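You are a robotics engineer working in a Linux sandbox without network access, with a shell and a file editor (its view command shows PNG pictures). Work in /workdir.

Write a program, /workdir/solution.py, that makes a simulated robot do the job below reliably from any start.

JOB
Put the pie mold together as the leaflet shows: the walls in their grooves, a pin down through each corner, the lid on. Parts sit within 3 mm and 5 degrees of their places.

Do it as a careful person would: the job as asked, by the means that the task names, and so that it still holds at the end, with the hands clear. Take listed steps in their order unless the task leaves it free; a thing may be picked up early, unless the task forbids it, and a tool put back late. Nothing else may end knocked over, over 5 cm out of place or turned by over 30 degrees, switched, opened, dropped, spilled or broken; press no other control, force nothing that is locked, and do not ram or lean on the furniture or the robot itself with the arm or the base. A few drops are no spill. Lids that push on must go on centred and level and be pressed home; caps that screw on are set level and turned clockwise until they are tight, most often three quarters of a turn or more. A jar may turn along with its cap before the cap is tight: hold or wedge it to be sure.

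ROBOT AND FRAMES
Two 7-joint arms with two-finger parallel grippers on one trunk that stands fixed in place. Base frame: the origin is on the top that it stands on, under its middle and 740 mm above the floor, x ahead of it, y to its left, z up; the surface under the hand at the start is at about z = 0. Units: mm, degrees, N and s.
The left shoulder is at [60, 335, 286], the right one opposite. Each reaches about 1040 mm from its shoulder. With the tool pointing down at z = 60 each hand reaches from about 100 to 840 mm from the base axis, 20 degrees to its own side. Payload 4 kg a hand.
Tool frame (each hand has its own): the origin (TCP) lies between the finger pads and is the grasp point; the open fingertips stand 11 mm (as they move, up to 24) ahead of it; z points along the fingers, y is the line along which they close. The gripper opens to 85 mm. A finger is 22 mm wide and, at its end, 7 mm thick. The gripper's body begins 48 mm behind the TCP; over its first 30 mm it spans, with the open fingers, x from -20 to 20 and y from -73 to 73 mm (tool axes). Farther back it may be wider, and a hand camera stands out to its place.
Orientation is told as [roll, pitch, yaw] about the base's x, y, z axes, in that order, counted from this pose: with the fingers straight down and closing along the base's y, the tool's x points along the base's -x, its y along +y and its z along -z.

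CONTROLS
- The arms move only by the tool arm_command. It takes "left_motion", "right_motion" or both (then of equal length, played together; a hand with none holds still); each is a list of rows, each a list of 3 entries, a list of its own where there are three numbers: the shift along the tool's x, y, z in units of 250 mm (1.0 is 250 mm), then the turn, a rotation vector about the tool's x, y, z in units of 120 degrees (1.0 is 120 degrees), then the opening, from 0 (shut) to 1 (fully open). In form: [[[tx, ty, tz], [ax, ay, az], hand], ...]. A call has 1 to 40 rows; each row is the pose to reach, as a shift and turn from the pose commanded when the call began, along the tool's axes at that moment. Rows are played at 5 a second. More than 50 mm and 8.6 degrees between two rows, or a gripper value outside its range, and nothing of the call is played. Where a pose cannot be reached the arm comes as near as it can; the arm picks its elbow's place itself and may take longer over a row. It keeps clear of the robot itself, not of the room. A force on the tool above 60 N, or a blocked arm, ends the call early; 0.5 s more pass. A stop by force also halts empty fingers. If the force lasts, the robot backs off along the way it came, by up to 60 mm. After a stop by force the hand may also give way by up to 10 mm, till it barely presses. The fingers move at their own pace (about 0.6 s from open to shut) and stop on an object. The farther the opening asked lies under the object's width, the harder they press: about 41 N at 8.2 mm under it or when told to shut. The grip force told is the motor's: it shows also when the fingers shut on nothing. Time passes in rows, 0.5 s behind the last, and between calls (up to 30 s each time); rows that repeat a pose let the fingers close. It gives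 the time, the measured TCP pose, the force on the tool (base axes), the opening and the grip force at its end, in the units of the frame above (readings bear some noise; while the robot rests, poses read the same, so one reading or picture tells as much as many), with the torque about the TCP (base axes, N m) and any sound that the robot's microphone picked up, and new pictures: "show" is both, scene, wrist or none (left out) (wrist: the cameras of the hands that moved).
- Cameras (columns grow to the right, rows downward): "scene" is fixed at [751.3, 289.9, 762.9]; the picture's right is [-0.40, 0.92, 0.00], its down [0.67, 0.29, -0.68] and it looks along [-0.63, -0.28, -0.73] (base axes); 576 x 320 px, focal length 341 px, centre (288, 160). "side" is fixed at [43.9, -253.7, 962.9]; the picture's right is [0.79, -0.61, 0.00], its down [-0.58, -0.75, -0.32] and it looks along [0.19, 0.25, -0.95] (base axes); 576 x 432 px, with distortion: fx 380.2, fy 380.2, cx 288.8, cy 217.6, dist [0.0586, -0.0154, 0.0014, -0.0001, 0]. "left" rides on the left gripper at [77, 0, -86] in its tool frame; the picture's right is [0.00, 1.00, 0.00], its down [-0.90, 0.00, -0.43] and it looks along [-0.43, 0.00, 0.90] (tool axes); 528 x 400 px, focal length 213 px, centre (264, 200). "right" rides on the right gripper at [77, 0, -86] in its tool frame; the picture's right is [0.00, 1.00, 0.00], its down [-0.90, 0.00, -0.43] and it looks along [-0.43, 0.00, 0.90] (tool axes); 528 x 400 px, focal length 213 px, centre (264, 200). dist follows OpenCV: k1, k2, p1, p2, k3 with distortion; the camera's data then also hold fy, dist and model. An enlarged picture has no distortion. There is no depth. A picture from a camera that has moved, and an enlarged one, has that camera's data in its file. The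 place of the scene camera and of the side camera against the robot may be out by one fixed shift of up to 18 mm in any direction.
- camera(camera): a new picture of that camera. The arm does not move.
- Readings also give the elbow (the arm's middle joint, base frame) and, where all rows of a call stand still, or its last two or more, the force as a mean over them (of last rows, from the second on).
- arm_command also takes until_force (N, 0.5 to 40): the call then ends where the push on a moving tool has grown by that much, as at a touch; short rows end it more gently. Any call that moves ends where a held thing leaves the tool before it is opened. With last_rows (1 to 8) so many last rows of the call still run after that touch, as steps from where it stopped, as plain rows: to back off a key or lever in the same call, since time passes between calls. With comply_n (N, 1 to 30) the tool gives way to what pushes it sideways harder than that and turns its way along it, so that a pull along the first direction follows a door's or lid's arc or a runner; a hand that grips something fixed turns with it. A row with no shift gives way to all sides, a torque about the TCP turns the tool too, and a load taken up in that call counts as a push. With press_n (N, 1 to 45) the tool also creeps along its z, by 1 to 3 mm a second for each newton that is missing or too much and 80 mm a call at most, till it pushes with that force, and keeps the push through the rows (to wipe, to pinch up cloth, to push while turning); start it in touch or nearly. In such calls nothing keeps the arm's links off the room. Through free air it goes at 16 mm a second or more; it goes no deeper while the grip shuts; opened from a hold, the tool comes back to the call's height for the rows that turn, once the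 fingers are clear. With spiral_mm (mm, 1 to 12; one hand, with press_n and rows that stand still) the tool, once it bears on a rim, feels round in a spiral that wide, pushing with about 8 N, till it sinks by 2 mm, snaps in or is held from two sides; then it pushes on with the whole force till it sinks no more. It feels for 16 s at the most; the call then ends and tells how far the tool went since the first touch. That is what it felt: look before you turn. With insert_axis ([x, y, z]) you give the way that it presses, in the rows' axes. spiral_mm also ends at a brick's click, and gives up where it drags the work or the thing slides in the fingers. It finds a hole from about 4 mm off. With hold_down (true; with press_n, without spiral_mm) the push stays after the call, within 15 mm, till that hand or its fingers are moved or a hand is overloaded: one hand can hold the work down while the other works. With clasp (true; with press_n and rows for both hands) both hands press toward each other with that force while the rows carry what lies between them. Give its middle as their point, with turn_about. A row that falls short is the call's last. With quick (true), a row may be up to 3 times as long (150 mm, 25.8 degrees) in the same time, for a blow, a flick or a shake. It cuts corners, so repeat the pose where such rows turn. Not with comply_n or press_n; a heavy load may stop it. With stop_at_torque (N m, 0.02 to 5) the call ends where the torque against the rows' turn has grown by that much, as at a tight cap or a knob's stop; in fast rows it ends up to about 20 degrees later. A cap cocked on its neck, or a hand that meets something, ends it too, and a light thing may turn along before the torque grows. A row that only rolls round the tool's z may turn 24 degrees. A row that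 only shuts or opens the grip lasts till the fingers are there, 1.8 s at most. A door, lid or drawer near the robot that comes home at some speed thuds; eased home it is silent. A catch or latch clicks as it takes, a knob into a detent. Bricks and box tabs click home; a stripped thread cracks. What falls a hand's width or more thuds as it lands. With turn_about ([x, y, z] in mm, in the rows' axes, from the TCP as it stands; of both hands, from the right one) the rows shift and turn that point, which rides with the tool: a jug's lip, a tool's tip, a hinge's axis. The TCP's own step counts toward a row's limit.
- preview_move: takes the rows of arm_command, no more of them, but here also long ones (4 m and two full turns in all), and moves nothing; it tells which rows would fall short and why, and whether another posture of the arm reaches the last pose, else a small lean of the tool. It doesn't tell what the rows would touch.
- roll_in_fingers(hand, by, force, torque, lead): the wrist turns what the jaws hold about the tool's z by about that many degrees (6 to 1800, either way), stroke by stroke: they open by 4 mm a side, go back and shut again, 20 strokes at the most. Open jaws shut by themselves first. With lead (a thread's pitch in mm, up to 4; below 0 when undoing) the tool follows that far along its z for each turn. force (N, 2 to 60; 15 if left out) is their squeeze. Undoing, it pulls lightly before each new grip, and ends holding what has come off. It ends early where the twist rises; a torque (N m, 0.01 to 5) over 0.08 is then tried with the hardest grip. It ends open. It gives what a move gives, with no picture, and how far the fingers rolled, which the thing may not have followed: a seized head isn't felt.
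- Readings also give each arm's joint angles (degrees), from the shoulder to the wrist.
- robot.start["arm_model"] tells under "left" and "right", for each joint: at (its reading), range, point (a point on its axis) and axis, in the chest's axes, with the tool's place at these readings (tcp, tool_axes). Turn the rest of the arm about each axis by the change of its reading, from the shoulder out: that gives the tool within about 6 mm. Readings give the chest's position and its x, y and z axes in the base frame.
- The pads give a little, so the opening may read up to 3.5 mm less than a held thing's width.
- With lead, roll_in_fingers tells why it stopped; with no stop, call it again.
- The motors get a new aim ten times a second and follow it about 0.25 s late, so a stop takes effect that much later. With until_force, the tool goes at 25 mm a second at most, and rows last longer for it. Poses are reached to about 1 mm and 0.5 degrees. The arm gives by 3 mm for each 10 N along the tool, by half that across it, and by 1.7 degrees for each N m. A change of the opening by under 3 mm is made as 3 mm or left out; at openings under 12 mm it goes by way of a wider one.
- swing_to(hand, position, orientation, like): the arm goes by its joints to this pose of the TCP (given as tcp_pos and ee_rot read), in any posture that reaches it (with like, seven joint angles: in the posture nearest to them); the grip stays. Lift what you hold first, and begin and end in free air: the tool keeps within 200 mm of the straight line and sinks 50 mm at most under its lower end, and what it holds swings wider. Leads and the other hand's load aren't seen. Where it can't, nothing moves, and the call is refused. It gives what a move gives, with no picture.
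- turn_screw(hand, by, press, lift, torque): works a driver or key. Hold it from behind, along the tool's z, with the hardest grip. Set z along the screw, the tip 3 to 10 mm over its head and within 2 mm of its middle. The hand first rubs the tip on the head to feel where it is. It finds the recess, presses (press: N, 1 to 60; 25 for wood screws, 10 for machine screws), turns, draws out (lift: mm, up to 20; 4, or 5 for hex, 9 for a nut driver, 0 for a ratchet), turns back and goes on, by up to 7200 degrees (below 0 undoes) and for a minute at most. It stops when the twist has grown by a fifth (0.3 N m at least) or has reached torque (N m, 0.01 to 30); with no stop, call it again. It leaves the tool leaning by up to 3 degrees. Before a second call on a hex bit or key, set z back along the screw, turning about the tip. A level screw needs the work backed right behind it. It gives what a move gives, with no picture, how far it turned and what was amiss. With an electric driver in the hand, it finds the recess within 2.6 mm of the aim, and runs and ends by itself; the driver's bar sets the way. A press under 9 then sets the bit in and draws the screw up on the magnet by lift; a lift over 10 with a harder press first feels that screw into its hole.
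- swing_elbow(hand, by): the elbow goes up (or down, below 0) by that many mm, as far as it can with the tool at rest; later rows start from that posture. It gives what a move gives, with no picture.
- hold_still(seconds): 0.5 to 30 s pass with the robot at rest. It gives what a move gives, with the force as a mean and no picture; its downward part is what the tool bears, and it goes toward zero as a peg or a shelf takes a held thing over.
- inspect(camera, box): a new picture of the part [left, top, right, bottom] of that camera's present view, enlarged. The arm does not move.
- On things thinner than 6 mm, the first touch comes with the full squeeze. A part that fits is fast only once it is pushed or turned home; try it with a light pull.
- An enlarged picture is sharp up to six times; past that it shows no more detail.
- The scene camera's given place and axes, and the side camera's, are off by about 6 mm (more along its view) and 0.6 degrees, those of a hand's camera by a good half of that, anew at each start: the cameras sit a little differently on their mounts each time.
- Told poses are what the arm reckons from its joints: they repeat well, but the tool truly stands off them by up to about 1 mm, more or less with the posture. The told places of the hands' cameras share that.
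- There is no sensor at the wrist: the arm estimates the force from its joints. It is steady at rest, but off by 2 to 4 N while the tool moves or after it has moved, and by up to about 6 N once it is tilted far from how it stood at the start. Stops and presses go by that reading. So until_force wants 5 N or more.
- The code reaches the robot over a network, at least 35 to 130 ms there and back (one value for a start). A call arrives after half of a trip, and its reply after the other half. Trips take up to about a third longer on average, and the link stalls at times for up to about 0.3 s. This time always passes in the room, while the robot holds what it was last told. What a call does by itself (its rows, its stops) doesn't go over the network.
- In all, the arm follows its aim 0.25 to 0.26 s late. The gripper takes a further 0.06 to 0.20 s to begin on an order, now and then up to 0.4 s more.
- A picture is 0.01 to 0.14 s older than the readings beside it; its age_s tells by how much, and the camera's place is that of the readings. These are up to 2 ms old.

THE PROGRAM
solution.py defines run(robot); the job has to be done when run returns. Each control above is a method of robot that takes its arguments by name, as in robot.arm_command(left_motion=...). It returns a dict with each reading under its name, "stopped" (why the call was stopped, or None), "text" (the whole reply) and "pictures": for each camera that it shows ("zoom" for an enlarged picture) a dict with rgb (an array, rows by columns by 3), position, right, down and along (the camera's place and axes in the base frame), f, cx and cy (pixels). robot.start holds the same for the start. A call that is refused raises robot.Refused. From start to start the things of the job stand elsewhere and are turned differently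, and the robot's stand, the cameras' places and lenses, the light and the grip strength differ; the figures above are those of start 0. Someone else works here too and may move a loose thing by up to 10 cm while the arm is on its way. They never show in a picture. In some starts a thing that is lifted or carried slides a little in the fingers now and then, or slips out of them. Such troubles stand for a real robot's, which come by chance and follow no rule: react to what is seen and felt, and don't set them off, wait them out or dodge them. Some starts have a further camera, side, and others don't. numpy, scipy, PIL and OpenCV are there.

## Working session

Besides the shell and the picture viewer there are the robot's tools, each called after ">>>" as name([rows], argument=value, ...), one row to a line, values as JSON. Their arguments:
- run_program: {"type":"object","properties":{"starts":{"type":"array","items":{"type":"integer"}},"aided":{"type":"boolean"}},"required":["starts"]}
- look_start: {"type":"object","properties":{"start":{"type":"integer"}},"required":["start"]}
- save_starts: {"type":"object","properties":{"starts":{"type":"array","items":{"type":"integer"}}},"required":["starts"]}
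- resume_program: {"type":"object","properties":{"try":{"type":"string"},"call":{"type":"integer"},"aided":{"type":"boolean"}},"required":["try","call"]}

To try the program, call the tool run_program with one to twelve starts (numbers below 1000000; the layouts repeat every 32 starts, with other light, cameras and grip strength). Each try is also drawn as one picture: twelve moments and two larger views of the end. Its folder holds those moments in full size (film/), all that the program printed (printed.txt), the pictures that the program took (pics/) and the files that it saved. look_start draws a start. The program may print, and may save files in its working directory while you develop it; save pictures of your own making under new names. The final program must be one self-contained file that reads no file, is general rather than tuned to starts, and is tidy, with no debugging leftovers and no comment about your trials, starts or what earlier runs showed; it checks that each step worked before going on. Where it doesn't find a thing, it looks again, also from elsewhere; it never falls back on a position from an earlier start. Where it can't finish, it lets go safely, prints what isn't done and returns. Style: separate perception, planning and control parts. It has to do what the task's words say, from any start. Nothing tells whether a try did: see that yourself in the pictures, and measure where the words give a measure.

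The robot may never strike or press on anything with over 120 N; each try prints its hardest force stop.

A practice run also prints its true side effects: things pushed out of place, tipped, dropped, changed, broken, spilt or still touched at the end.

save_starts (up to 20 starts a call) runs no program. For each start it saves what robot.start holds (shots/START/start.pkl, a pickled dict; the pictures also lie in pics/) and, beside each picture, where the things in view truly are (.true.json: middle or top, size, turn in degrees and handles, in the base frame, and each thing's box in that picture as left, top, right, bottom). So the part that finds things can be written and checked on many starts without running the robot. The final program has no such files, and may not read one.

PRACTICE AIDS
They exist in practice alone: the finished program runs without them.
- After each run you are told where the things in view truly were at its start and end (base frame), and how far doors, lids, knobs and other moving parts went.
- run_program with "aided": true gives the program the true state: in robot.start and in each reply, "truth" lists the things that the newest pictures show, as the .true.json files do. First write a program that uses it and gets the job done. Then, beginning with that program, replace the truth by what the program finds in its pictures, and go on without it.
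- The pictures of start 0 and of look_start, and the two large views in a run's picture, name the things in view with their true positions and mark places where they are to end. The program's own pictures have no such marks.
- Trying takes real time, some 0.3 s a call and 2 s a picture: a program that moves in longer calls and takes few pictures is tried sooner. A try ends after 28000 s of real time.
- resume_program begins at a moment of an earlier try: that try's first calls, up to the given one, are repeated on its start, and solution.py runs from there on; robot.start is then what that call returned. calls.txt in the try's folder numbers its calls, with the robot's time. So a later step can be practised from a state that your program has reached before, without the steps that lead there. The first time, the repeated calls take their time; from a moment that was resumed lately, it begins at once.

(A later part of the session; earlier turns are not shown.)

```bash
cd /workdir; cat src/55_plan.py
```

```text
# ======================================================================================
# Planning: grasps, viewpoints and routes
# ======================================================================================

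CRUISE = 108.0
REGRASP = 15.0


def tool_down(position=(0, 0, 0), yaw=0.0, pitch=0.0):
    return pose(position, turn(Z, yaw) @ turn(Y, pitch) @ TOOL_DOWN)


def straight(start, goal, step=45.0, spin_step=8.0):
    """Poses from start (left out) to goal, close enough together for rows."""
    twist = twist_between(start, goal)
    count = int(max(1, np.ceil(np.linalg.norm(twist[:3]) / step), np.ceil(np.linalg.norm(twist[3:]) / spin_step)))
    return [twisted(start, twist * (i + 1) / count) for i in range(count)]


class Room:
    """The things above a floor that a hand and its load have to keep clear of, and the tool poses at which a step has failed."""

    def __init__(self, bodies, failed=(), floor=-np.inf):
        points = np.vstack([body.cloud for body in bodies])
        self.points, self.failed = points[points[:, 2] > floor], failed

    def clearance(self, tools, opening, load=None):
        """The least clearance over the tool's poses; load is a body in the tool's frame."""
        riders = [Body(hand_shape(round(opening)), np.eye(4))] + ([load] if load else [])
        return min(Body(rider.shape, tool @ rider.pose).clearance(self.points) for tool in tools for rider in riders)

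    def distrust(self, tool):
        """What it costs to try a pose once more."""
        return 4 * sum((np.array(gap(tool, failed)) < (8, 6)).all() for failed in self.failed)


def lowest(tool, opening, load=None):
    """The height of the lowest point of a hand and its load."""
    riders = [Body(hand_shape(round(opening)), np.eye(4))] + ([load] if load else [])
    return min(apply(tool @ rider.pose, rider.shape.skeleton)[:, 2].min() for rider in riders)


def crowding(clearance):
    """What it costs to come this near to something."""
    return np.inf if clearance < 1.5 else 40 / clearance ** 1.3


class Grasp:
    """Where the tool stands in a part's frame, how wide the part is there, and how far the fingers open."""

    def __init__(self, pads, approach, closing, depth, width, opening, cost=0.0, lean=0.0, flat=False):
        """pads is the point between the pads, depth how far the fingertips reach past it.

        With lean the hand comes in that much askew, and the part leans over to it as the fingers shut.
        A flat grasp serves only to lay a part down elsewhere or to pass it to the other hand.
        """
        axes = np.stack([np.cross(closing, approach), closing, approach], 1)
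        self.tool, self.pads = pose(pads + (depth - fingertip(width)) * approach, axes), pose((fingertip(width) - depth) * Z)
        self.entry = self.tool @ self.pads @ pose(axes=turn(X, lean)) @ inverse(self.pads)
        self.width, self.opening, self.cost, self.flat = width, opening, cost, flat
        self.release = min(width + 16, FULL_OPENING)

    def clamped(self, load):
        """A load's pose in the tool's frame once the pads have centred it and, unless it is round, lined it up."""
        planned = inverse(self.tool)
        twist = twist_between(self.pads, load.pose @ self.tool @ self.pads) * [1, 0, 1, 0, 1, load.shape is LID]
        return twisted_about(planned, twist, self.pads[:3, 3])


def top_grasps(offsets, pitches=(0,), leans=(0,)):
    """Grasps of a wall by its upper edge."""
    return [Grasp(np.array([offset, 0, WALL_HEIGHT - 14]), turn(Y, pitch) @ -Z, side * Y, 15, WALL_THICKNESS, opening,
                  abs(offset) / 25 + abs(pitch) / 20 + abs(lean) / 5 + (34 - opening) / 30, lean)
            for offset, pitch, lean, side, opening in itertools.product(offsets, pitches, leans, (1, -1), (34, 22))]


def flat_grasps(wall):
    """Grasps of a lying wall by two opposite edges; where it slopes, the hand stays nearly level."""
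    down = -np.sign(wall.pose[2, 1]) * Y
    slope = (90 - wall.lean) * np.sign(wall.pose[2, 1])
    levelled = turn(X, slope - np.clip(slope, -5, 5))
    offsets = (-42, -30, 30, 42) if wall.shape is LONG_WALL else (-16, 0, 16)
    holds = [(np.array([offset, 0, WALL_HEIGHT / 2]), levelled @ down, levelled @ Z, WALL_HEIGHT, 79, abs(offset) / 25) for offset in offsets]
    if wall.shape is SHORT_WALL:
        holds += [(height * Z, down, X, 2 * SHORT_WALL.half_plate, FULL_OPENING, abs(height - 26) / 20) for height in (26, 18)]
    return [Grasp(pads, turn(closing, pitch) @ approach, side * closing, depth, width, opening, cost + abs(pitch) / 6 + 7 - depth, flat=True)
            for pads, approach, closing, width, opening, cost in holds
            for side, pitch, depth in itertools.product((1, -1), (0, -12, 12, -22, 22), (7, 3.5))]


def knob_grasp(yaw, pitch, opening):
    closing, cost = turn(Z, yaw) @ Y, 0.3 * (yaw % 90 != 0) + abs(pitch) / 15 + (50 - opening) / 12
    return Grasp((LID_HEIGHT - 8) * Z, turn(closing, pitch) @ -Z, closing, 10 - abs(pitch) / 8, KNOB_WIDTH, opening, cost)


def head_grasp(closing, pitch, depth, opening, cost):
    """A grasp of a pin by its head. The hand leans only to its camera's side, so that the point stays in view."""
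    return Grasp(PIN_HEAD_MIDDLE * Z, turn(closing, -pitch) @ -Z, closing, depth, PIN_HEAD_WIDTH, opening, cost)


def lying_pin_grasps(pin):
    """Slanting grasps by the head; and for tight spots flat ones by the head, by the shaft, or from end to end."""
    across = unit(np.cross(pin.pose[2, :3], Z))
    down = np.cross(across, Z)
    holds = [(PIN_HEAD_MIDDLE * Z, across, PIN_HEAD_WIDTH, 22, 0)]
    holds += [(height * Z, across, 2 * PIN.rods[0, 2], 14, 1) for height in (14, 25, 36)]
    holds += [(PIN_LENGTH / 2 * Z + offset * across, Z, PIN_LENGTH, 78, 2 + abs(offset) / 3) for offset in (0, -6, 6)]
    return [head_grasp(across, pitch, 1, opening, abs(pitch - 45) / 20 + (34 - opening) / 20) for pitch in (35, 45, 55, 65) for opening in (34, 22)] + [
        Grasp(pads, turn(closing, pitch) @ down, side * closing, 5 - abs(pitch) / 6, width, opening, cost + abs(pitch) / 20, flat=True)
        for pads, closing, width, opening, cost in holds for side in (1, -1) for pitch in (0, -12, 12, -25, 25)]


def grasps(part):
    """The ways to take a part as it stands or lies."""
    if part.shape in WALLS and part.lean > 45:
        return flat_grasps(part)
    if part.shape is LONG_WALL:
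        return top_grasps((0, -25, 25), (0, -20, 20)) + top_grasps((0, -25, 25), leans=(-12, 12))
    if part.shape is SHORT_WALL:
        return top_grasps((0,), (0, -11, 11, -20, 20)) + top_grasps((0,), (0, -11, 11), (-12, 12, -21, 21))
    if part.shape is LID:
        pitches = (0, -15, 15, -30, 30) if part.lean > 10 else (0,)
        return [knob_grasp(*way) for way in itertools.product(range(0, 360, 45), pitches, (50, 36))]
    if part.lean < 30:
        return [head_grasp(turn(Z, yaw) @ Y, pitch, 7.5 - pitch / 6, 38, pitch / 8) for yaw in range(0, 360, 30) for pitch in (0, 14)]
    return lying_pin_grasps(part)


def reaching_costs(arm, tools):
    """The strain of coming to each pose, and the postures there. The elbow and the last joint have to keep some slack."""
    joints, strain = arm.chain.postures([*tools, *(shifted(tool, 90 * Z) for tool in tools), *(backed_off(tool, 95) for tool in tools)])
    strain[(joints[:, 3] < 14) | (np.abs(joints[:, 6]) > 166)] = np.inf
    return strain.reshape(3, -1).max(0), joints[:len(tools)]


def picking_cost(tool, grasp, room):
    way = [backed_off(tool, distance) for distance in (0, 20, 45, 90)]
    return grasp.cost + room.distrust(tool) + crowding(min(room.clearance(way, grasp.opening), room.clearance(way[:1], grasp.width) + 1))


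def placing_cost(tool, grasp, room):
    return room.distrust(tool) + crowding(room.clearance([tool, shifted(tool, 25 * Z), shifted(tool, 90 * Z)], grasp.release))


def carrying_cost(part, goal):
    """A pin goes to a near corner rather than across the open mold."""
    return gap(part.pose, goal)[0] / 60 if part.shape is PIN else 0.0


def cheapest(options, dear_cost, most=np.inf):
    """The least of options (cost, ...) once dear_cost, which is never below 0, is added; None if all are barred.

    No more than most options that are not barred are compared.
    """
    best, least = None, np.inf
    for cost, *option in sorted(options, key=lambda option: option[0]):
        if cost >= least or most == 0:
            break
        total = cost + dear_cost(*option)
        most -= int(np.isfinite(total))
        if total < least:
            best, least = option, total
    return None if best is None else (least, *best)


def plan_lifts(part, arms, room):
    """(cost, arm, grasp) for each way to pick the part up."""
    ways = [(picking_cost(part.pose @ grasp.entry, grasp, room), grasp) for grasp in grasps(part)]
    ways = [(cost, grasp) for cost, grasp in ways if np.isfinite(cost)]
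    options = []
    for arm in arms if ways else ():
        strains = reaching_costs(arm, [part.pose @ grasp.entry for _, grasp in ways])[0]
        options += [(cost + strain + 0.7 * arm.parked, arm, grasp) for (cost, grasp), strain in zip(ways, strains) if np.isfinite(strain)]
    return options


def plan_transfer(part, lifts, goals, room):
    """The best of the lifts for taking the part to one of the goals in one hand, or None."""
    options = []
    for arm in dict.fromkeys(arm for _, arm, _ in lifts):
        ways = [(cost, grasp, goal) for cost, lifter, grasp in lifts if lifter is arm for goal in goals]
        before = arm.chain.postures([part.pose @ grasp.entry for _, grasp, _ in ways[::len(goals)]])[0]
        strains, after = reaching_costs(arm, [goal @ grasp.tool for _, grasp, goal in ways])
        efforts = strains + np.abs(after - np.repeat(before, len(goals), 0)).max(1) / 200
        options += [(cost + effort + carrying_cost(part, goal), arm, grasp, goal) for (cost, grasp, goal), effort in zip(ways, efforts)]
    best = cheapest(options, lambda arm, grasp, goal: placing_cost(goal @ grasp.tool, grasp, room))
    return best and best[:3]


def plan_exit(arm, room):
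    """The shift that brings a part just gripped out from under what it would hook on if it were lifted as it lies."""
    def merit(shift):
        way = [0.5 * shift, *(shift + height * Z for height in range(0, 80, 3))]
        clearance = room.clearance([shifted(arm.aim, step) for step in way], arm.opening, arm.load)
        return min(clearance, 4) - np.linalg.norm(shift[:2]) / 30

    rise = 9 * Z
    if arm.carried.lean < 25 or merit(rise) > 1:
        return rise
    return max([rise, *(rise + length * turn(Z, yaw)[:, 0] for length in (12, 24, 36) for yaw in range(0, 360, 30))], key=merit)


def plan_delivery(arm, goals, room):
    """The index of the goal that the arm best brings its load to, or None."""
    tools = [goal @ inverse(arm.load.pose) for goal in goals]
    strains, joints = reaching_costs(arm, tools)
    efforts = strains + np.abs(joints - arm.joints).max(1) / 200
    options = [(effort + carrying_cost(arm.carried, goal), index) for index, (effort, goal) in enumerate(zip(efforts, goals))]
    best = cheapest(options, lambda index: placing_cost(tools[index], arm.grasp, room))


def plan_meeting(shape, giver, hold, taker, goals, room):
    """(cost, the wall's pose, the taker's grasp) for passing on a wall that is held flat, or None."""
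    offset = 0 if shape is SHORT_WALL else hold.tool[0, 3] - 52 * np.sign(hold.tool[0, 3])
    giving_hand = Room([Body(hand_shape(round(FULL_OPENING)), hold.tool)])
    takes = [(take.cost + crowding(giving_hand.clearance([take.tool], take.opening)), take) for take in top_grasps([offset])]
    if np.isinf([cost for cost, _ in takes]).all():
        return None
    meetings, options = [], []
    for x, bearing in itertools.product((270, 340), (-25, 0, 25)):
        away = turn(Z, bearing) @ (-giver.side * Y)
        up, facing = unit(away + Z), unit(away - Z) * np.sign(hold.tool[1, 2])
        meetings.append(pose((x, 0, 190), np.stack([np.cross(facing, up), facing, up], 1)))
    giving = reaching_costs(giver, [meeting @ hold.tool for meeting in meetings])[0]
    for cost, take in takes:
        cost += min(reaching_costs(taker, [goal @ take.tool for goal in goals])[0].min(), 5.0)
        taking = reaching_costs(taker, [backed_off(meeting @ take.tool, 40) for meeting in meetings])[0]
        options += [(cost + strain, meeting, take) for strain, meeting in zip(giving + taking, meetings)]

    def crowded(meeting, take):
        return crowding(room.clearance([backed_off(meeting @ grasp.tool, back) for grasp in (hold, take) for back in (0, 90)], 60) - 10)

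    return cheapest(options, crowded)


def plan_pick(part, goals, arms, room):
    """(cost, arm, grasp) for the start of a part's way to one of the goals, if need be by way of the table; or None."""
    def passing(giver, hold):
        return (plan_meeting(part.shape, giver, hold, arms[giver is arms[0]], goals, room) or [np.inf])[0]

    lifts = plan_lifts(part, arms, room)
    ways = [(cost + REGRASP, arm, grasp) for cost, arm, grasp in lifts]
    if goals:
        ways.append(plan_transfer(part, [lift for lift in lifts if not lift[2].flat], goals, room))
        ways.append(cheapest([lift for lift in lifts if lift[2].flat and part.shape in WALLS], passing, 6))
    return min(filter(None, ways), key=lambda way: way[0], default=None)


def plan_rest(arm, arms, room, table):
    """A pose for the load on a bare spot of the table, from where it can go on to its place; or None."""
    shape = arm.load.shape
    underside = arm.grasp.tool[:3, 2] * [shape is PIN, 1, 0]
    stance = resting(shape, turn(np.cross(Z, underside), 90 * arm.grasp.flat), 0)
    mold = Body(MOLD_ROOM, table.base.pose)
    spots = [Body(shape, pose((x, y, 0), turn(Z, yaw)) @ stance)
             for x in range(130, 560, 20) for y in range(-330, 450, 20) for yaw in range(0, 180, 45)]
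    spots = [spot for spot in spots if np.isfinite(table.roughness(spot)) and mold.clearance(spot.cloud, 50) > 30]
    spots += [Body(shape, twisted_about(spot.pose, np.array([0, 0, 0, 0, 0, 180]), spot.centre)) for spot in spots]
    tools = [spot.pose @ inverse(arm.load.pose) for spot in spots]
    strains = reaching_costs(arm, tools)[0] if spots else []
    options = [(strain + np.linalg.norm(spot.centre - mold.centre) / 100 + 40 * table.roughness(spot) ** 0.5, spot, tool)
               for strain, spot, tool in zip(strains, spots, tools)]

    def onward(spot, tool):
        cost = crowding(spot.clearance(room.points) - 10) + placing_cost(tool, arm.grasp, room)
        return cost + (plan_pick(spot, table.goals(shape), arms, room) or [50])[0] if np.isfinite(cost) else cost

    best = cheapest(options, onward, 16)
    return best and best[1].pose


def pressing_spots(part):
    """Points on top of a part that fingertips may press on without upsetting it."""
    if part.shape is LID:
        return apply(part.pose, [(x, 0, LID_LIP + 2.5) for x in (-45, 45)])
    if part.lean < 35:
        return []
    if part.shape is PIN:
        return apply(part.pose, [PIN_HEAD_MIDDLE * Z, 20 * Z]) + [PIN_HEAD_WIDTH / 2 * Z, 2 * Z]
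    return apply(part.pose, [(0, 0, WALL_HEIGHT / 2 + offset) for offset in (0, -14, 14)])


def plan_drag(part, arms, room, table):
    """(cost, arm, tool, shift) for sliding a part, with shut fingers pressed on it, to where it can be taken; or None.

    A pin slides only lengthwise; sideways it would roll out from under the fingers.
    """
    def moved(shift):
        return Body(part.shape, shifted(part.pose, shift))

    def merit(shift):
        passing = min(moved(share * shift).clearance(room.points) for share in (0.2, 0.4, 0.7, 1))
        if passing < min(part.clearance(room.points), 2) - 0.5:
            return np.inf
        return 20 * table.roughness(moved(shift)) + min((lift[0] for lift in plan_lifts(moved(shift), arms, room)), default=np.inf)

    def cramped(arm, tool, shift):
        return crowding(room.clearance([tool, backed_off(tool, 45), backed_off(tool, 90), shifted(tool, shift / 2), shifted(tool, shift)], 0))

    tools = [backed_off(tool_down(spot, yaw, pitch), fingertip(0))
             for spot in pressing_spots(part) for yaw in range(0, 360, 30) for pitch in (0, -20, 20)]
    bearings = heading(part.pose[:3, 2]) + np.array([0, 180]) if part.shape is PIN else range(0, 360, 30)
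    shifts = [length * turn(Z, bearing)[:, 0] for length in (15, 30, 50) for bearing in bearings]
    options = []
    for (cost, shift), arm in itertools.product([(merit(shift), shift) for shift in shifts if tools], arms):
        for strain, tool in zip(reaching_costs(arm, tools)[0], tools) if np.isfinite(cost) else ():
            askew = angle_between(tool[:3, 2], -Z) / 10 + np.linalg.norm((tool @ pose(fingertip(0) * Z))[:2, 3] - part.centre[:2]) / 15
            options.append((cost + strain + askew + room.distrust(tool), arm, tool, shift))
    return cheapest(options, cramped, 12)


def plan_viewpoint(arm, eyes, points, room):
    """A tool pose that has the camera at one of the eyes (the earlier the better), seeing the points; or None."""
    turns = [tool_down(yaw=yaw, pitch=pitch) for yaw in range(0, 360, 30) for pitch in (-15, 0, 15)]
    tools = [shifted(tool, eye - (tool @ arm.camera)[:3, 3]) for eye in eyes for tool in turns]
    joints, strains = arm.chain.postures(tools)
    options = []
    for index, (tool, posture, strain) in enumerate(zip(tools, joints, strains)):
        pixels = arm.pixels(tool, points)[0] / arm.frame
        seen = ((pixels > 0.02) & (pixels < [0.98, 0.57])).all(1).mean()
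        effort = 0 if arm.parked else np.abs(posture - arm.joints).max() / 100
        options.append((strain + effort + 8 * (1 - seen) + 0.6 * (index // len(turns)), tool))
    best = cheapest(options, lambda tool: crowding(room.clearance([tool], FULL_OPENING) - 15))


def lean_and_yaw(tool):
    """A tool's orientation as the shortest lean from straight down (a rotation vector) and a yaw."""
    lean = unit(np.cross(-Z, tool[:3, 2])) * angle_between(-Z, tool[:3, 2])
    upright = Rotation.from_rotvec(-lean, degrees=True).as_matrix() @ tool[:3, :3] @ TOOL_DOWN
    return lean, heading(upright[:, 0])


def cruise(start, goal, stops, extra_turn, floor, opening, load):
    """A path over the stops (x, y) with everything above floor: up, across while turning, and down."""
    (lean_a, yaw_a), (lean_b, yaw_b) = lean_and_yaw(start), lean_and_yaw(goal)
    spin = (yaw_b - yaw_a + 180) % 360 - 180
    spin -= extra_turn * 360 * np.sign(spin)
    corners = np.array([start[:2, 3], *stops, goal[:2, 3]])
    covered = np.concatenate([[0], np.cumsum(np.linalg.norm(np.diff(corners, axis=0), axis=1) + 1e-6)])
    count = int(max(covered[-1] / 40, abs(start[2, 3] - goal[2, 3]) / 40, (abs(spin) + np.linalg.norm(lean_b - lean_a)) / 7.5)) + 1
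    path = [start]
    for share in np.linspace(0, 1, count + 1):
        axes = Rotation.from_rotvec(lean_a + share * (lean_b - lean_a), degrees=True).as_matrix() @ turn(Z, yaw_a + share * spin) @ TOOL_DOWN
        place = [np.interp(share * covered[-1], covered, column) for column in corners.T]
        tool = pose([*place, start[2, 3] + share * (goal[2, 3] - start[2, 3])], axes)
        tool = shifted(tool, max(0, floor - lowest(tool, opening, load)) * Z)
        path += straight(path[-1], tool) if sum(gap(path[-1], tool)) > 0.5 else []
    return path[1:] + straight(path[-1], goal)


def plan_routes(arm, goal, room):
    """Paths from where the arm is to the goal that are clear and keep its joints easy, the best first."""
    middle = (arm.aim[:2, 3] + goal[:2, 3]) / 2
    detours = [[], [middle + 90 * unit(middle - arm.chain.root[:2])], [(290, 0)], [(360, 120 * arm.side)]]
    rear = min(arm.aim, goal, key=lambda tool: tool[0, 3])
    if rear[0, 3] < 120:
        lane = [(x, 150 * np.sign(rear[1, 3])) for x in (240, 60)]
        detours += [stops[::1 if rear is goal else -1] for stops in (lane, lane[:1])]
    for (limit, margin), floor, stops, extra_turn in itertools.product(((5, 15), (15, 15), (15, 7)), (CRUISE, 190, 290), detours, (0, 1)):
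        path = cruise(arm.aim, goal, stops, extra_turn, floor, arm.opening, arm.load)
        joints, strains = arm.chain.postures([arm.aim, *path])
        smooth = np.abs(np.diff(np.vstack([arm.joints, joints])[:, 6])).max() < 100
        if smooth and strains[1:].max() < max(limit, strains[0], strains[-1]) + 0.5 and np.isfinite(strains[1:]).all():
            high = [tool for tool in path if lowest(tool, arm.opening, arm.load) > CRUISE - 1]
            needed = min(margin, *(room.clearance([tool], arm.opening, arm.load) - 1 for tool in high[:1] + high[-1:])) if high else 0
            if not high or room.clearance(high, arm.opening, arm.load) >= needed:
                yield path
```

```bash
cd /workdir; cat src/00_head.py src/20_parts.py; sed -n 95,209p src/10_geometry.py; cat dev/lib.py dev/t_ph.py
```

```text
"""Puts the pie mold together: long walls, short walls, four corner pins, then the lid."""

import functools
import itertools

import cv2
import numpy as np
from scipy.spatial.transform import Rotation


# ======================================================================================
# The kit: shapes of the parts, and their places on the base
# ======================================================================================

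WALL_HEIGHT, WALL_THICKNESS = 66.0, 2.5
GROOVE_FLOOR, BOARD_TOP = 4.0, 8.0
CORNER = np.array([84.25, 44.25])
PIN_LENGTH, PIN_SHAFT, PIN_HEAD_MIDDLE, PIN_HEAD_WIDTH = 68.0, 50.0, 59.0, 13.5
LID_HEIGHT, LID_LIP, KNOB_WIDTH = 32.0, 7.0, 23.7


def wall_shape(plate, foot, knuckle, knuckle_low, chevrons):
    """Origin under the middle of the foot, x along the wall, y out of the mold, z up."""
    knuckle_high = knuckle_low + 19.8
    boxes = [(-foot, foot, -5.2, 5.2, 0, 3.1), (-plate, plate, -1.27, 1.27, 3.1, WALL_HEIGHT - 0.25)]
    rods, circles, strokes = [], [], []
    for end in (-1, 1):
        boxes.append((end * (knuckle - 25.7), end * (knuckle - 5.5), 3, 6, knuckle_low + 1.9, knuckle_high - 2.2))
        rods.append((end * knuckle, 8, 5.95, knuckle_low, knuckle_high))
        circles.append((end * knuckle, 8, 3.7, knuckle_high, 1))
    for x in 8.0 * np.arange(-chevrons, chevrons + 1):
        strokes += [((x - 3.4, 1.6, 33.8), (x + 4.4, 1.6, z), Y) for z in (11, 57.5)]
    shape = Shape(boxes, rods, circles, strokes, bevel=0.45)
    shape.half_plate, shape.knuckle_top = plate, np.array([knuckle, 8, knuckle_high])
    return shape


def base_shape():
    boxes = [(-87.5, 87.5, -47.5, 47.5, 0, GROOVE_FLOOR), (-70.2, 70.2, -29.8, 29.8, GROOVE_FLOOR, 8)]
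    for side in (-1, 1):
        boxes += [(-87.5, 87.5, side * 42.7, side * 47.5, GROOVE_FLOOR, 8),
                  (side * 82.7, side * 87.5, -42.7, 42.7, GROOVE_FLOOR, 8)]
        boxes += [(side * 70.6, side * 82.7, end * 30.6, end * 42.7, GROOVE_FLOOR, 8) for end in (-1, 1)]
    return Shape(boxes, bevel=0.8, spacing=4.0)


LONG_WALL = wall_shape(74.1, 69.7, CORNER[0], 26.0, 6)
SHORT_WALL = wall_shape(37.7, 29.7, CORNER[1], 46.2, 1)
BASE = base_shape()
LID = Shape([(-78.2, 78.2, -38.2, 38.2, LID_LIP, 9.5), (-74, 74, -34, 34, 0, LID_LIP)],
            [(0, 0, 6.5, 9.5, 17.9), (0, 0, KNOB_WIDTH / 2, 17.9, LID_HEIGHT)], bevel=0.6, rod_bevels=[(0, 0), (3, 3)])
PIN = Shape([], [(0, 0, 1.95, 4.0, 52), (0, 0, 6.6, 52, 66)], [(0, 0, 5.2, PIN_LENGTH, 1), (0, 0, 5.2, PIN_SHAFT, -1)], spacing=1.2)
PIN.bounds[0, 2] = 0
POINT_OUTLINE = np.array([(0, 0, 0.3), (1.3, 1.45, 6.7), (0.6, 1.9, 6.9), (0, 2, 7.3), (0, 2, 14)])
PIN_POINT = Shape(strokes=[(a * [1, side, 1], b * [1, side, 1], X) for side in (-1, 1) for a, b in zip(POINT_OUTLINE, POINT_OUTLINE[1:])], spacing=0.8)
KNUCKLE_MOUTH, SOCKET_MOUTH = (Shape(circles=[(0, 0, rim, 0, 1), (0, 0, 3.7, 0, 1), (0, 0, 2.6, -1.5, 1)], spacing=1.0) for rim in (5.95, 11))
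WALLS = (LONG_WALL, SHORT_WALL)
NAMES = {LONG_WALL: "long wall", SHORT_WALL: "short wall", PIN: "corner pin", LID: "lid"}

SOCKET_DEPTH = 26.0
SOCKET = Shape([], [(0, 0, 11, 0, SOCKET_DEPTH)], spacing=2.5)
LEAFLET = Shape([(-210, 210, -1.5, 1.5, 0, 297)], spacing=8.0)
EASEL = Shape([(-210, 210, 60, 195, 0, 100), (-210, 210, 110, 195, 100, 190)], spacing=12.0)
BACKDROP = Shape([(-420, 420, 235, 260, 0, 800)], spacing=20.0)


class Place:
    """Where a part belongs, in the frame of the mold's base; it may sit there turned by any of turns."""

    def __init__(self, shape, position, yaw=0.0, turns=(0,)):
        self.shape, self.pose, self.turns = shape, pose(position, turn(Z, yaw)), turns

    @property
    def footing(self):
        """The places that have to be filled before this one."""
        earlier = [place for place in PLACES[:PLACES.index(self)] if place.shape is not self.shape]
        return [place for place in earlier if self.shape is not PIN or place.pose[:2, 3] @ self.pose[:2, 3] > 0]


PLACES = [
    *(Place(LONG_WALL, (0, side * 36.25, GROOVE_FLOOR), 90 - 90 * side) for side in (1, -1)),
    *(Place(SHORT_WALL, (side * 76.25, 0, GROOVE_FLOOR), -90 * side) for side in (1, -1)),
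    *(Place(PIN, (*(CORNER * sides), GROOVE_FLOOR + SHORT_WALL.knuckle_top[2] - PIN_SHAFT), turns=range(0, 360, 30))
      for sides in itertools.product((1, -1), repeat=2)),
    Place(LID, (0, 0, GROOVE_FLOOR + WALL_HEIGHT - LID_LIP), turns=(0, 180)),
]
MOLD_ROOM = Shape([(-92, 92, -52, 52, 0, 200)], spacing=8.0)


def assembly(places):
    """The base with parts in these places, as one shape."""
    boxes, rods = [], []
    for shape, where in [(BASE, np.eye(4)), *((place.shape, place.pose) for place in places)]:
        boxes += list(np.dstack([apply(where, shape.low), apply(where, shape.high)]))
        rods += [(*apply(where, (x, y, 0))[:2], radius, z0 + where[2, 3], z1 + where[2, 3]) for x, y, radius, z0, z1 in shape.rods]
    return Shape(boxes, rods, bevel=0.6, spacing=4.0)


# ======================================================================================
# The robot's own shapes
# ======================================================================================

FULL_OPENING, WRIST_BACK = 85.0, 309.5
ARM_FOOT = Shape([], [(0, 0, 57, 0, 200), (0, 0, 66, 200, 340)], spacing=15.0)
TRUNK = Shape([(-40, 70, -30, 30, 0, 130)], [(0, 0, 52, 0, 130), (-10, 0, 32, 130, 900)], spacing=15.0)


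def open_fingers():
    """The lines that the hand's camera sees on the open fingers, in the tool frame."""
    lines = [((10.4, 44.6, -24), (10.4, 44.6, 7)), ((10.4, 49.75, -24), (10.4, 49.75, 7)), ((-12.2, 43.3, -15), (-12.2, 43.3, 4)),
             ((-5.6, 43.3, 12.5), (4.4, 43.3, 12.5)), *3 * [((10.4, 45.2, z), (10.4, 49.2, z)) for z in (-25.85, 8.55)]]
    return Shape(strokes=[(*(np.array(line) * [1, side, 1]), X) for line in lines for side in (1, -1)], spacing=1.0)


OPEN_FINGERS = open_fingers()


def fingertip(opening):
    """How far ahead of the TCP the fingers end; they swing forward as they shut."""
    return -32.7 + np.sqrt(57.15 ** 2 - (opening / 2 - 5) ** 2)


@functools.lru_cache(maxsize=None)
def hand_shape(opening):
    """Fingers, linkage, palm, cameras and wrist in the tool frame."""
    inner, tip = opening / 2, fingertip(opening)
    boxes = [(-20, 20, -42, 42, -95, -48), (-54, -26, -18, 18, -122, -78),
             (38, 101, -22, 22, -128, -97), (88, 101, -22, 22, -97, -80), (36, 86, -44, 44, -181, -122)]
    for side in (-1, 1):
        boxes += [(-11, 11, side * inner, side * (inner + 7), tip - 37.5, tip),
                  (-9, 9, side * (inner + 7), side * (inner + 13.5), tip - 37.5, tip - 6),
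                  (-19.5, 19.5, side * 0.85 * inner, side * (inner + 31), tip - 52, tip - 37.5),
                  (-19.5, 19.5, side * max(inner - 25, 0), side * (0.55 * inner + 50), tip - 70, tip - 52),
                  (-14, 14, side * 20, side * (0.25 * inner + 63), -92, tip - 70)]
    return Shape(boxes, [(0, 0, 39, -260, -95), (0, 0, 50, -WRIST_BACK - 45, -260)], spacing=7.0)
        self.rods = np.array(rods, float).reshape(-1, 5)
        self.spacing = spacing
        rod_bevels = rod_bevels or [(0.0, 0.0)] * len(self.rods)
        edges = []
        for low, high in zip(self.low, self.high):
            edges += self._box_edges(low, high, bevel)
        for (x, y, radius, z0, z1), (lower, upper) in zip(self.rods, rod_bevels):
            edges += [self._circle(x, y, radius, z0, -1, lower), self._circle(x, y, radius, z1, 1, upper)]
        edges += [self._circle(*circle) for circle in circles]
        edges += [self._line(np.array(a, float), np.array(b, float), facing, facing, 0.0) for a, b, facing in strokes]
        edges = np.vstack(edges)
        self.bounds = np.array([edges[:, :3].min(0), edges[:, :3].max(0)])
        self.skeleton = edges[:, :3]
        self.rod_bevels = rod_bevels
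        self.edges = edges[self.distance(edges[:, :3] + 0.15 * (edges[:, 6:9] + edges[:, 9:12])) > 0.02]

    def _line(self, start, end, face_a, face_b, bevel):
        count = max(1, round(np.linalg.norm(end - start) / self.spacing))
        points = start + np.outer((np.arange(count) + 0.5) / count, end - start)
        rest = np.concatenate([unit(end - start), face_a, face_b, [bevel]])
        return np.hstack([points, np.tile(rest, (count, 1))])

    def _box_edges(self, low, high, bevel):
        lines = []
        for along in range(3):
            first, second = (along + 1) % 3, (along + 2) % 3
            for side_a, side_b in itertools.product((-1, 1), repeat=2):
                start = low.copy()
                start[first] = high[first] if side_a > 0 else low[first]
                start[second] = high[second] if side_b > 0 else low[second]
                end = start.copy()
                end[along] = high[along]
                lines.append(self._line(start, end, side_a * np.eye(3)[first], side_b * np.eye(3)[second], bevel))
        return lines

    def _circle(self, x, y, radius, z, facing, bevel=None):
        count = max(12, round(3 * np.pi * radius / self.spacing))
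        angles = (np.arange(count) + 0.5) * 2 * np.pi / count
        radial = np.stack([np.cos(angles), np.sin(angles), np.zeros(count)], 1)
        face = np.tile(facing * Z, (count, 1))
        return np.hstack([[x, y, z] + radius * radial, np.cross(Z, radial), face,
                          face if bevel is None else radial, np.full((count, 1), bevel or 0.0)])

    @property
    def centre(self):
        return self.bounds.mean(0)

    @property
    def radius(self):
        return np.linalg.norm(self.bounds[1] - self.bounds[0]) / 2

    def cloud(self):
        """Points all over the surface."""
        def span(start, end):
            return np.linspace(start, end, 2 + int((end - start) / (1.7 * self.spacing)))

        clouds = []
        for low, high in zip(self.low, self.high):
            grid = np.stack(np.meshgrid(*map(span, low, high)), -1).reshape(-1, 3)
            clouds.append(grid[((grid == low) | (grid == high)).any(1)])
        for x, y, radius, z0, z1 in self.rods:
            clouds += [self._circle(x, y, radius, z, 1)[:, :3] for z in span(z0, z1)]
        return np.vstack(clouds)

    def distance(self, points):
        """How far points of the shape's own frame lie outside it (below 0 inside)."""
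        points = points[:, None]
        out = np.maximum(self.low - points, points - self.high)
        to_boxes = np.linalg.norm(np.maximum(out, 0), axis=2) + np.minimum(out.max(2), 0)
        radial = np.linalg.norm(points[..., :2] - self.rods[:, :2], axis=2) - self.rods[:, 2]
        axial = np.maximum(self.rods[:, 3] - points[..., 2], points[..., 2] - self.rods[:, 4])
        to_rods = np.hypot(np.maximum(radial, 0), np.maximum(axial, 0)) + np.minimum(np.maximum(radial, axial), 0)
        return np.hstack([to_boxes, to_rods]).min(1, initial=1e3)

    def hides(self, points, eye):
        """Which of the points the shape hides from the eye (all in the shape's own frame)."""
        rays = eye - points
        rays = np.where(np.abs(rays) < 1e-6, 1e-6, rays)[:, None]
        points = points[:, None]
        a, b = (self.low - points) / rays, (self.high - points) / rays
        hidden = (np.maximum(np.minimum(a, b).max(2), 0) < np.minimum(np.maximum(a, b).min(2), 1)).any(1)
        offset = points[..., :2] - self.rods[:, :2]
        square = (rays[..., :2] ** 2).sum(2)
        middle = -(offset * rays[..., :2]).sum(2) / square
        half = np.sqrt(np.maximum(middle ** 2 - ((offset ** 2).sum(2) - self.rods[:, 2] ** 2) / square, 0))
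        a, b = (self.rods[:, 3] - points[..., 2]) / rays[..., 2], (self.rods[:, 4] - points[..., 2]) / rays[..., 2]
        enter = np.maximum(np.maximum(middle - half, np.minimum(a, b)), 0)
        leave = np.minimum(np.minimum(middle + half, np.maximum(a, b)), 1)
        return hidden | (enter < leave).any(1)

    def outline(self, eye):
        """The edges that the eye sees: points, their directions, and whether they are contours."""
        corner, along, face_a, face_b, bevel = np.split(self.edges, [3, 6, 9, 12], axis=1)
        sight = unit(eye - corner)
        front_a, front_b = (face_a * sight).sum(1) > 0.03, (face_b * sight).sum(1) > 0.03
        contour = front_a != front_b
        outward = unit(face_a + face_b)
        across = unit(np.cross(along, sight))
        across *= np.sign((across * outward).sum(1))[:, None]
        points = corner - bevel * (face_a + face_b) + bevel * np.where(contour[:, None], across, outward)
        keep = (front_a | front_b) & (np.abs((along * sight).sum(1)) < 0.97)
        found = [(points[keep], along[keep], contour[keep], (corner + 0.1 * outward)[keep])]
        for (x, y, radius, z0, z1), (lower, upper) in zip(self.rods, self.rod_bevels):
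            offset = eye[:2] - [x, y]
            if np.linalg.norm(offset) > max(radius + 1, 0.2 * abs(eye[2] - z1)):
                heights = np.arange(z0 + lower + 1, z1 - upper - 0.5, self.spacing / 1.5)
                for side in (-1, 1):
                    angle = np.arctan2(offset[1], offset[0]) + side * np.arccos(radius / np.linalg.norm(offset))
                    radial = np.array([np.cos(angle), np.sin(angle), 0])
                    line = [x, y, 0] + radius * radial + np.outer(heights, Z)
                    found.append((line, np.tile(Z, (len(line), 1)), np.ones(len(line), bool), line + 0.15 * radial))
        points, along, contour, probes = (np.concatenate(column) for column in zip(*found))
        seen = ~self.hides(probes, eye)
        return points[seen], along[seen], contour[seen]
import os
os.environ['OMP_NUM_THREADS']='1';os.environ['OPENBLAS_NUM_THREADS']='1'
import pickle,glob,sys,re,time,json
for f in sorted(glob.glob('/workdir/src/[0-8]*.py')): exec(compile(open(f).read(),f,'exec'))
np.set_printoptions(suppress=True,precision=2,linewidth=170)
def load_views(f,cal=False):
    d=pickle.load(open(f,'rb'))
    shots=[Shot(s['told'],[Body(hand_shape(round(2*abs(h[1])) if len(h)==2 else h[2]),h[0]) for h in s['hand']]) for s in d['shots']]
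    views=[View(dict(rgb=cv2.imdecode(v['png'],1),f=v['f'],cx=v['cx'],cy=v['cy']),shots[v['shot']]) for v in d['views']]
    if cal:
        for m in set(s['mount'] for s in d['shots']):
            own=[sh for sh,s in zip(shots,d['shots']) if s['mount']==m];Es=[]
            for sh in own[:3]:
                v=min((v for v in views if v.shot is sh),key=lambda v:v.focal);h=sh.hand;sh.hand=[]
                Es.append(twist_between(np.eye(4),camera_error([v],h[0].pose)));sh.hand=h
            for sh in own: sh.pose=sh.pose@twisted(np.eye(4),np.median(Es,0))
    return views,d['extra']
def draw(v,bodies,sc=1):
    im=cv2.resize(v.rgb[:,:,::-1],None,fx=sc,fy=sc,interpolation=cv2.INTER_CUBIC)
    im=(255*(im/255.)**0.7).astype(np.uint8)
    for b in bodies:
        _,px,n,_,w=v.outline(b,bodies)
        for q,ww in zip((px+.5)*sc-.5,w): cv2.circle(im,tuple(np.round(q*8).astype(int)),6,(0,255,0) if ww>.7 else (255,0,255),-1,cv2.LINE_AA,3)
    return im
def mont(ims,cols,sc=1,name='m'):
    H=max(i.shape[0] for i in ims);W=max(i.shape[1] for i in ims)
    ims=[np.pad(i if i.ndim==3 else np.dstack([i]*3),((0,H-i.shape[0]),(0,W-i.shape[1]),(0,0))) for i in ims]
    while len(ims)%cols: ims.append(np.zeros_like(ims[0]))
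    m=np.vstack([np.hstack(ims[i:i+cols]) for i in range(0,len(ims),cols)])
    if sc!=1:m=cv2.resize(m,None,fx=sc,fy=sc,interpolation=cv2.INTER_AREA if sc<1 else cv2.INTER_CUBIC)
    cv2.imwrite(f'/workdir/dev/{name}.png',m)
KINDS={'pie mold base':BASE,'long mold wall':LONG_WALL,'short mold wall':SHORT_WALL,'pie mold lid':LID,'corner pin':PIN,'leaflet':LEAFLET}
TAG={BASE:'base',LONG_WALL:'long',SHORT_WALL:'short',LID:'lid',PIN:'pin',LEAFLET:'leaf'}
SURVEYS=(2,3,5,7,9,12,17,18,19,25,28,31)
FIXED=[Body(ARM_FOOT,pose((60,330,0))),Body(ARM_FOOT,pose((60,-330,0))),Body(TRUNK,pose())]
def true_centre(t):
    c=np.array(t['centre'],float)
    if t['name']=='leaflet': c=c+turn(Z,t['yaw'])@[0,-19,0]
    return c
def nearest_truth(T,b):
    ts=[t for t in T if KINDS.get(t['name']) is b.shape]
    if not ts: return None,999
    t=min(ts,key=lambda t:np.linalg.norm(true_centre(t)-b.centre))
    return t,np.linalg.norm(true_centre(t)-b.centre)
def descr(b):
    return '%s c=%s yaw=%.1f tilt=%.1f'%(TAG[b.shape],np.round(b.centre,1),heading(b.pose[:3,0]),angle_between(b.pose[:3,2],Z))
def log(*a): print(*a)
def snap(*a): pass
def load_snap(f):
    views,ex=load_views(f)
    mk=lambda L:[Body(globals()[n],p) for n,p,m in L]
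    return views,mk(ex.get('bodies',[])),mk(ex.get('others',[])),ex['truth']
def draw(v,bodies,others=(),sc=1):
    im=cv2.resize(v.rgb[:,:,::-1],None,fx=sc,fy=sc,interpolation=cv2.INTER_CUBIC)
    im=(255*(im/255.)**0.7).astype(np.uint8)
    for b in bodies:
        _,px,n,_,w=v.outline(b,[*bodies,*others])
        for q,ww in zip((px+.5)*sc-.5,w): cv2.circle(im,tuple(np.round(q*8).astype(int)),6,(0,255,0) if ww>.7 else (255,0,255),-1,cv2.LINE_AA,3)
    return im
def rundir(s): return sorted(glob.glob(f'/workdir/runs/*_start{s}'))[-1] if str(s).isdigit() else '/workdir/runs/'+s
class FakeRobot:
    Refused=KeyError
    def __init__(s,n): s.start=pickle.load(open(f'/workdir/shots/{n}/start.pkl','rb'))
def fake_job(n,dumpfile=None):
    job=Job(FakeRobot(n))
    if dumpfile:
        ex=pickle.load(open(dumpfile,'rb'))['extra'];t=job.table
        for nm,p,m in ex['bodies']:
            b=Body(globals()[nm],p);b.match=m
            if nm=='LEAFLET': t.leaflet=b
            elif nm=='BASE': t.base=b
            elif nm=='SOCKET': t.sockets.append(b)
            elif b.shape in NAMES:
                pl=[q for q in PLACES if q.shape is b.shape and gap(t.nearest_goal(q,b),b.pose)[0]<6]
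                if pl: t.placed[pl[0]]=b
                else: t.loose.append(b)
    return job
def state_job(run,call):
    import types
    g=globals();sv={k:g[k] for k in ('log','snap','descr','TAG')}
    exec(open('/workdir/src/90_dev.py').read(),g);g.update(sv)
    d=rundir(run);job=Job(FakeRobot(int(d.split('start')[-1])%32))
    st=load_state(open(d+'/state_%04d.z'%call,'rb').read())
    job.table.__dict__.update(st['table'])
    for a,s in zip(job.arms,st['arms']): a.__dict__.update(s)
    return job,st['truth']
def dump(*a): pass
def keep(*a): pass
def pic_view(run,n):
    d=json.load(open(rundir(run)+'/pics/%03d_zoom.json'%n));d['rgb']=cv2.imread(rundir(run)+'/pics/%03d_zoom.png'%n)[:,:,::-1]
    return View(d,Shot(View.told_pose(d)))
exec(open('/workdir/dev/lib.py').read())
f=sorted(glob.glob(rundir('036_start159')+'/*survey.pkl'))[2]
views,ex=load_views(f)
job,T=state_job('036_start159',446);t=job.table
print([descr(b) for b in t.loose if b.shape in WALLS],len(t.placed))
bodies=[Body(globals()[n],p) for n,p,m in ex['bodies']]
known=[b for b in bodies if b.shape not in WALLS]
true=[b for b in t.loose+list(t.placed.values()) if b.shape is LONG_WALL and abs(b.centre[0]-192)<5][0]
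b=polish(Body(LONG_WALL,true.pose),views,known);print('true',descr(b),b.match,plausible(b,known),[overlap(b,o) for o in known if o.shape is BASE])
for b in bodies:
    if b.shape in WALLS: print(descr(b),edge_match(best_views(views,b,6,known),[b],1.2,known)[0],shows_grey(views,b,known))
vs=best_views(views,b,6,known)
mont([cv2.resize(draw(v,[b for b in bodies if b.shape in WALLS],known),None,fx=1,fy=1) for v in vs],3)
```

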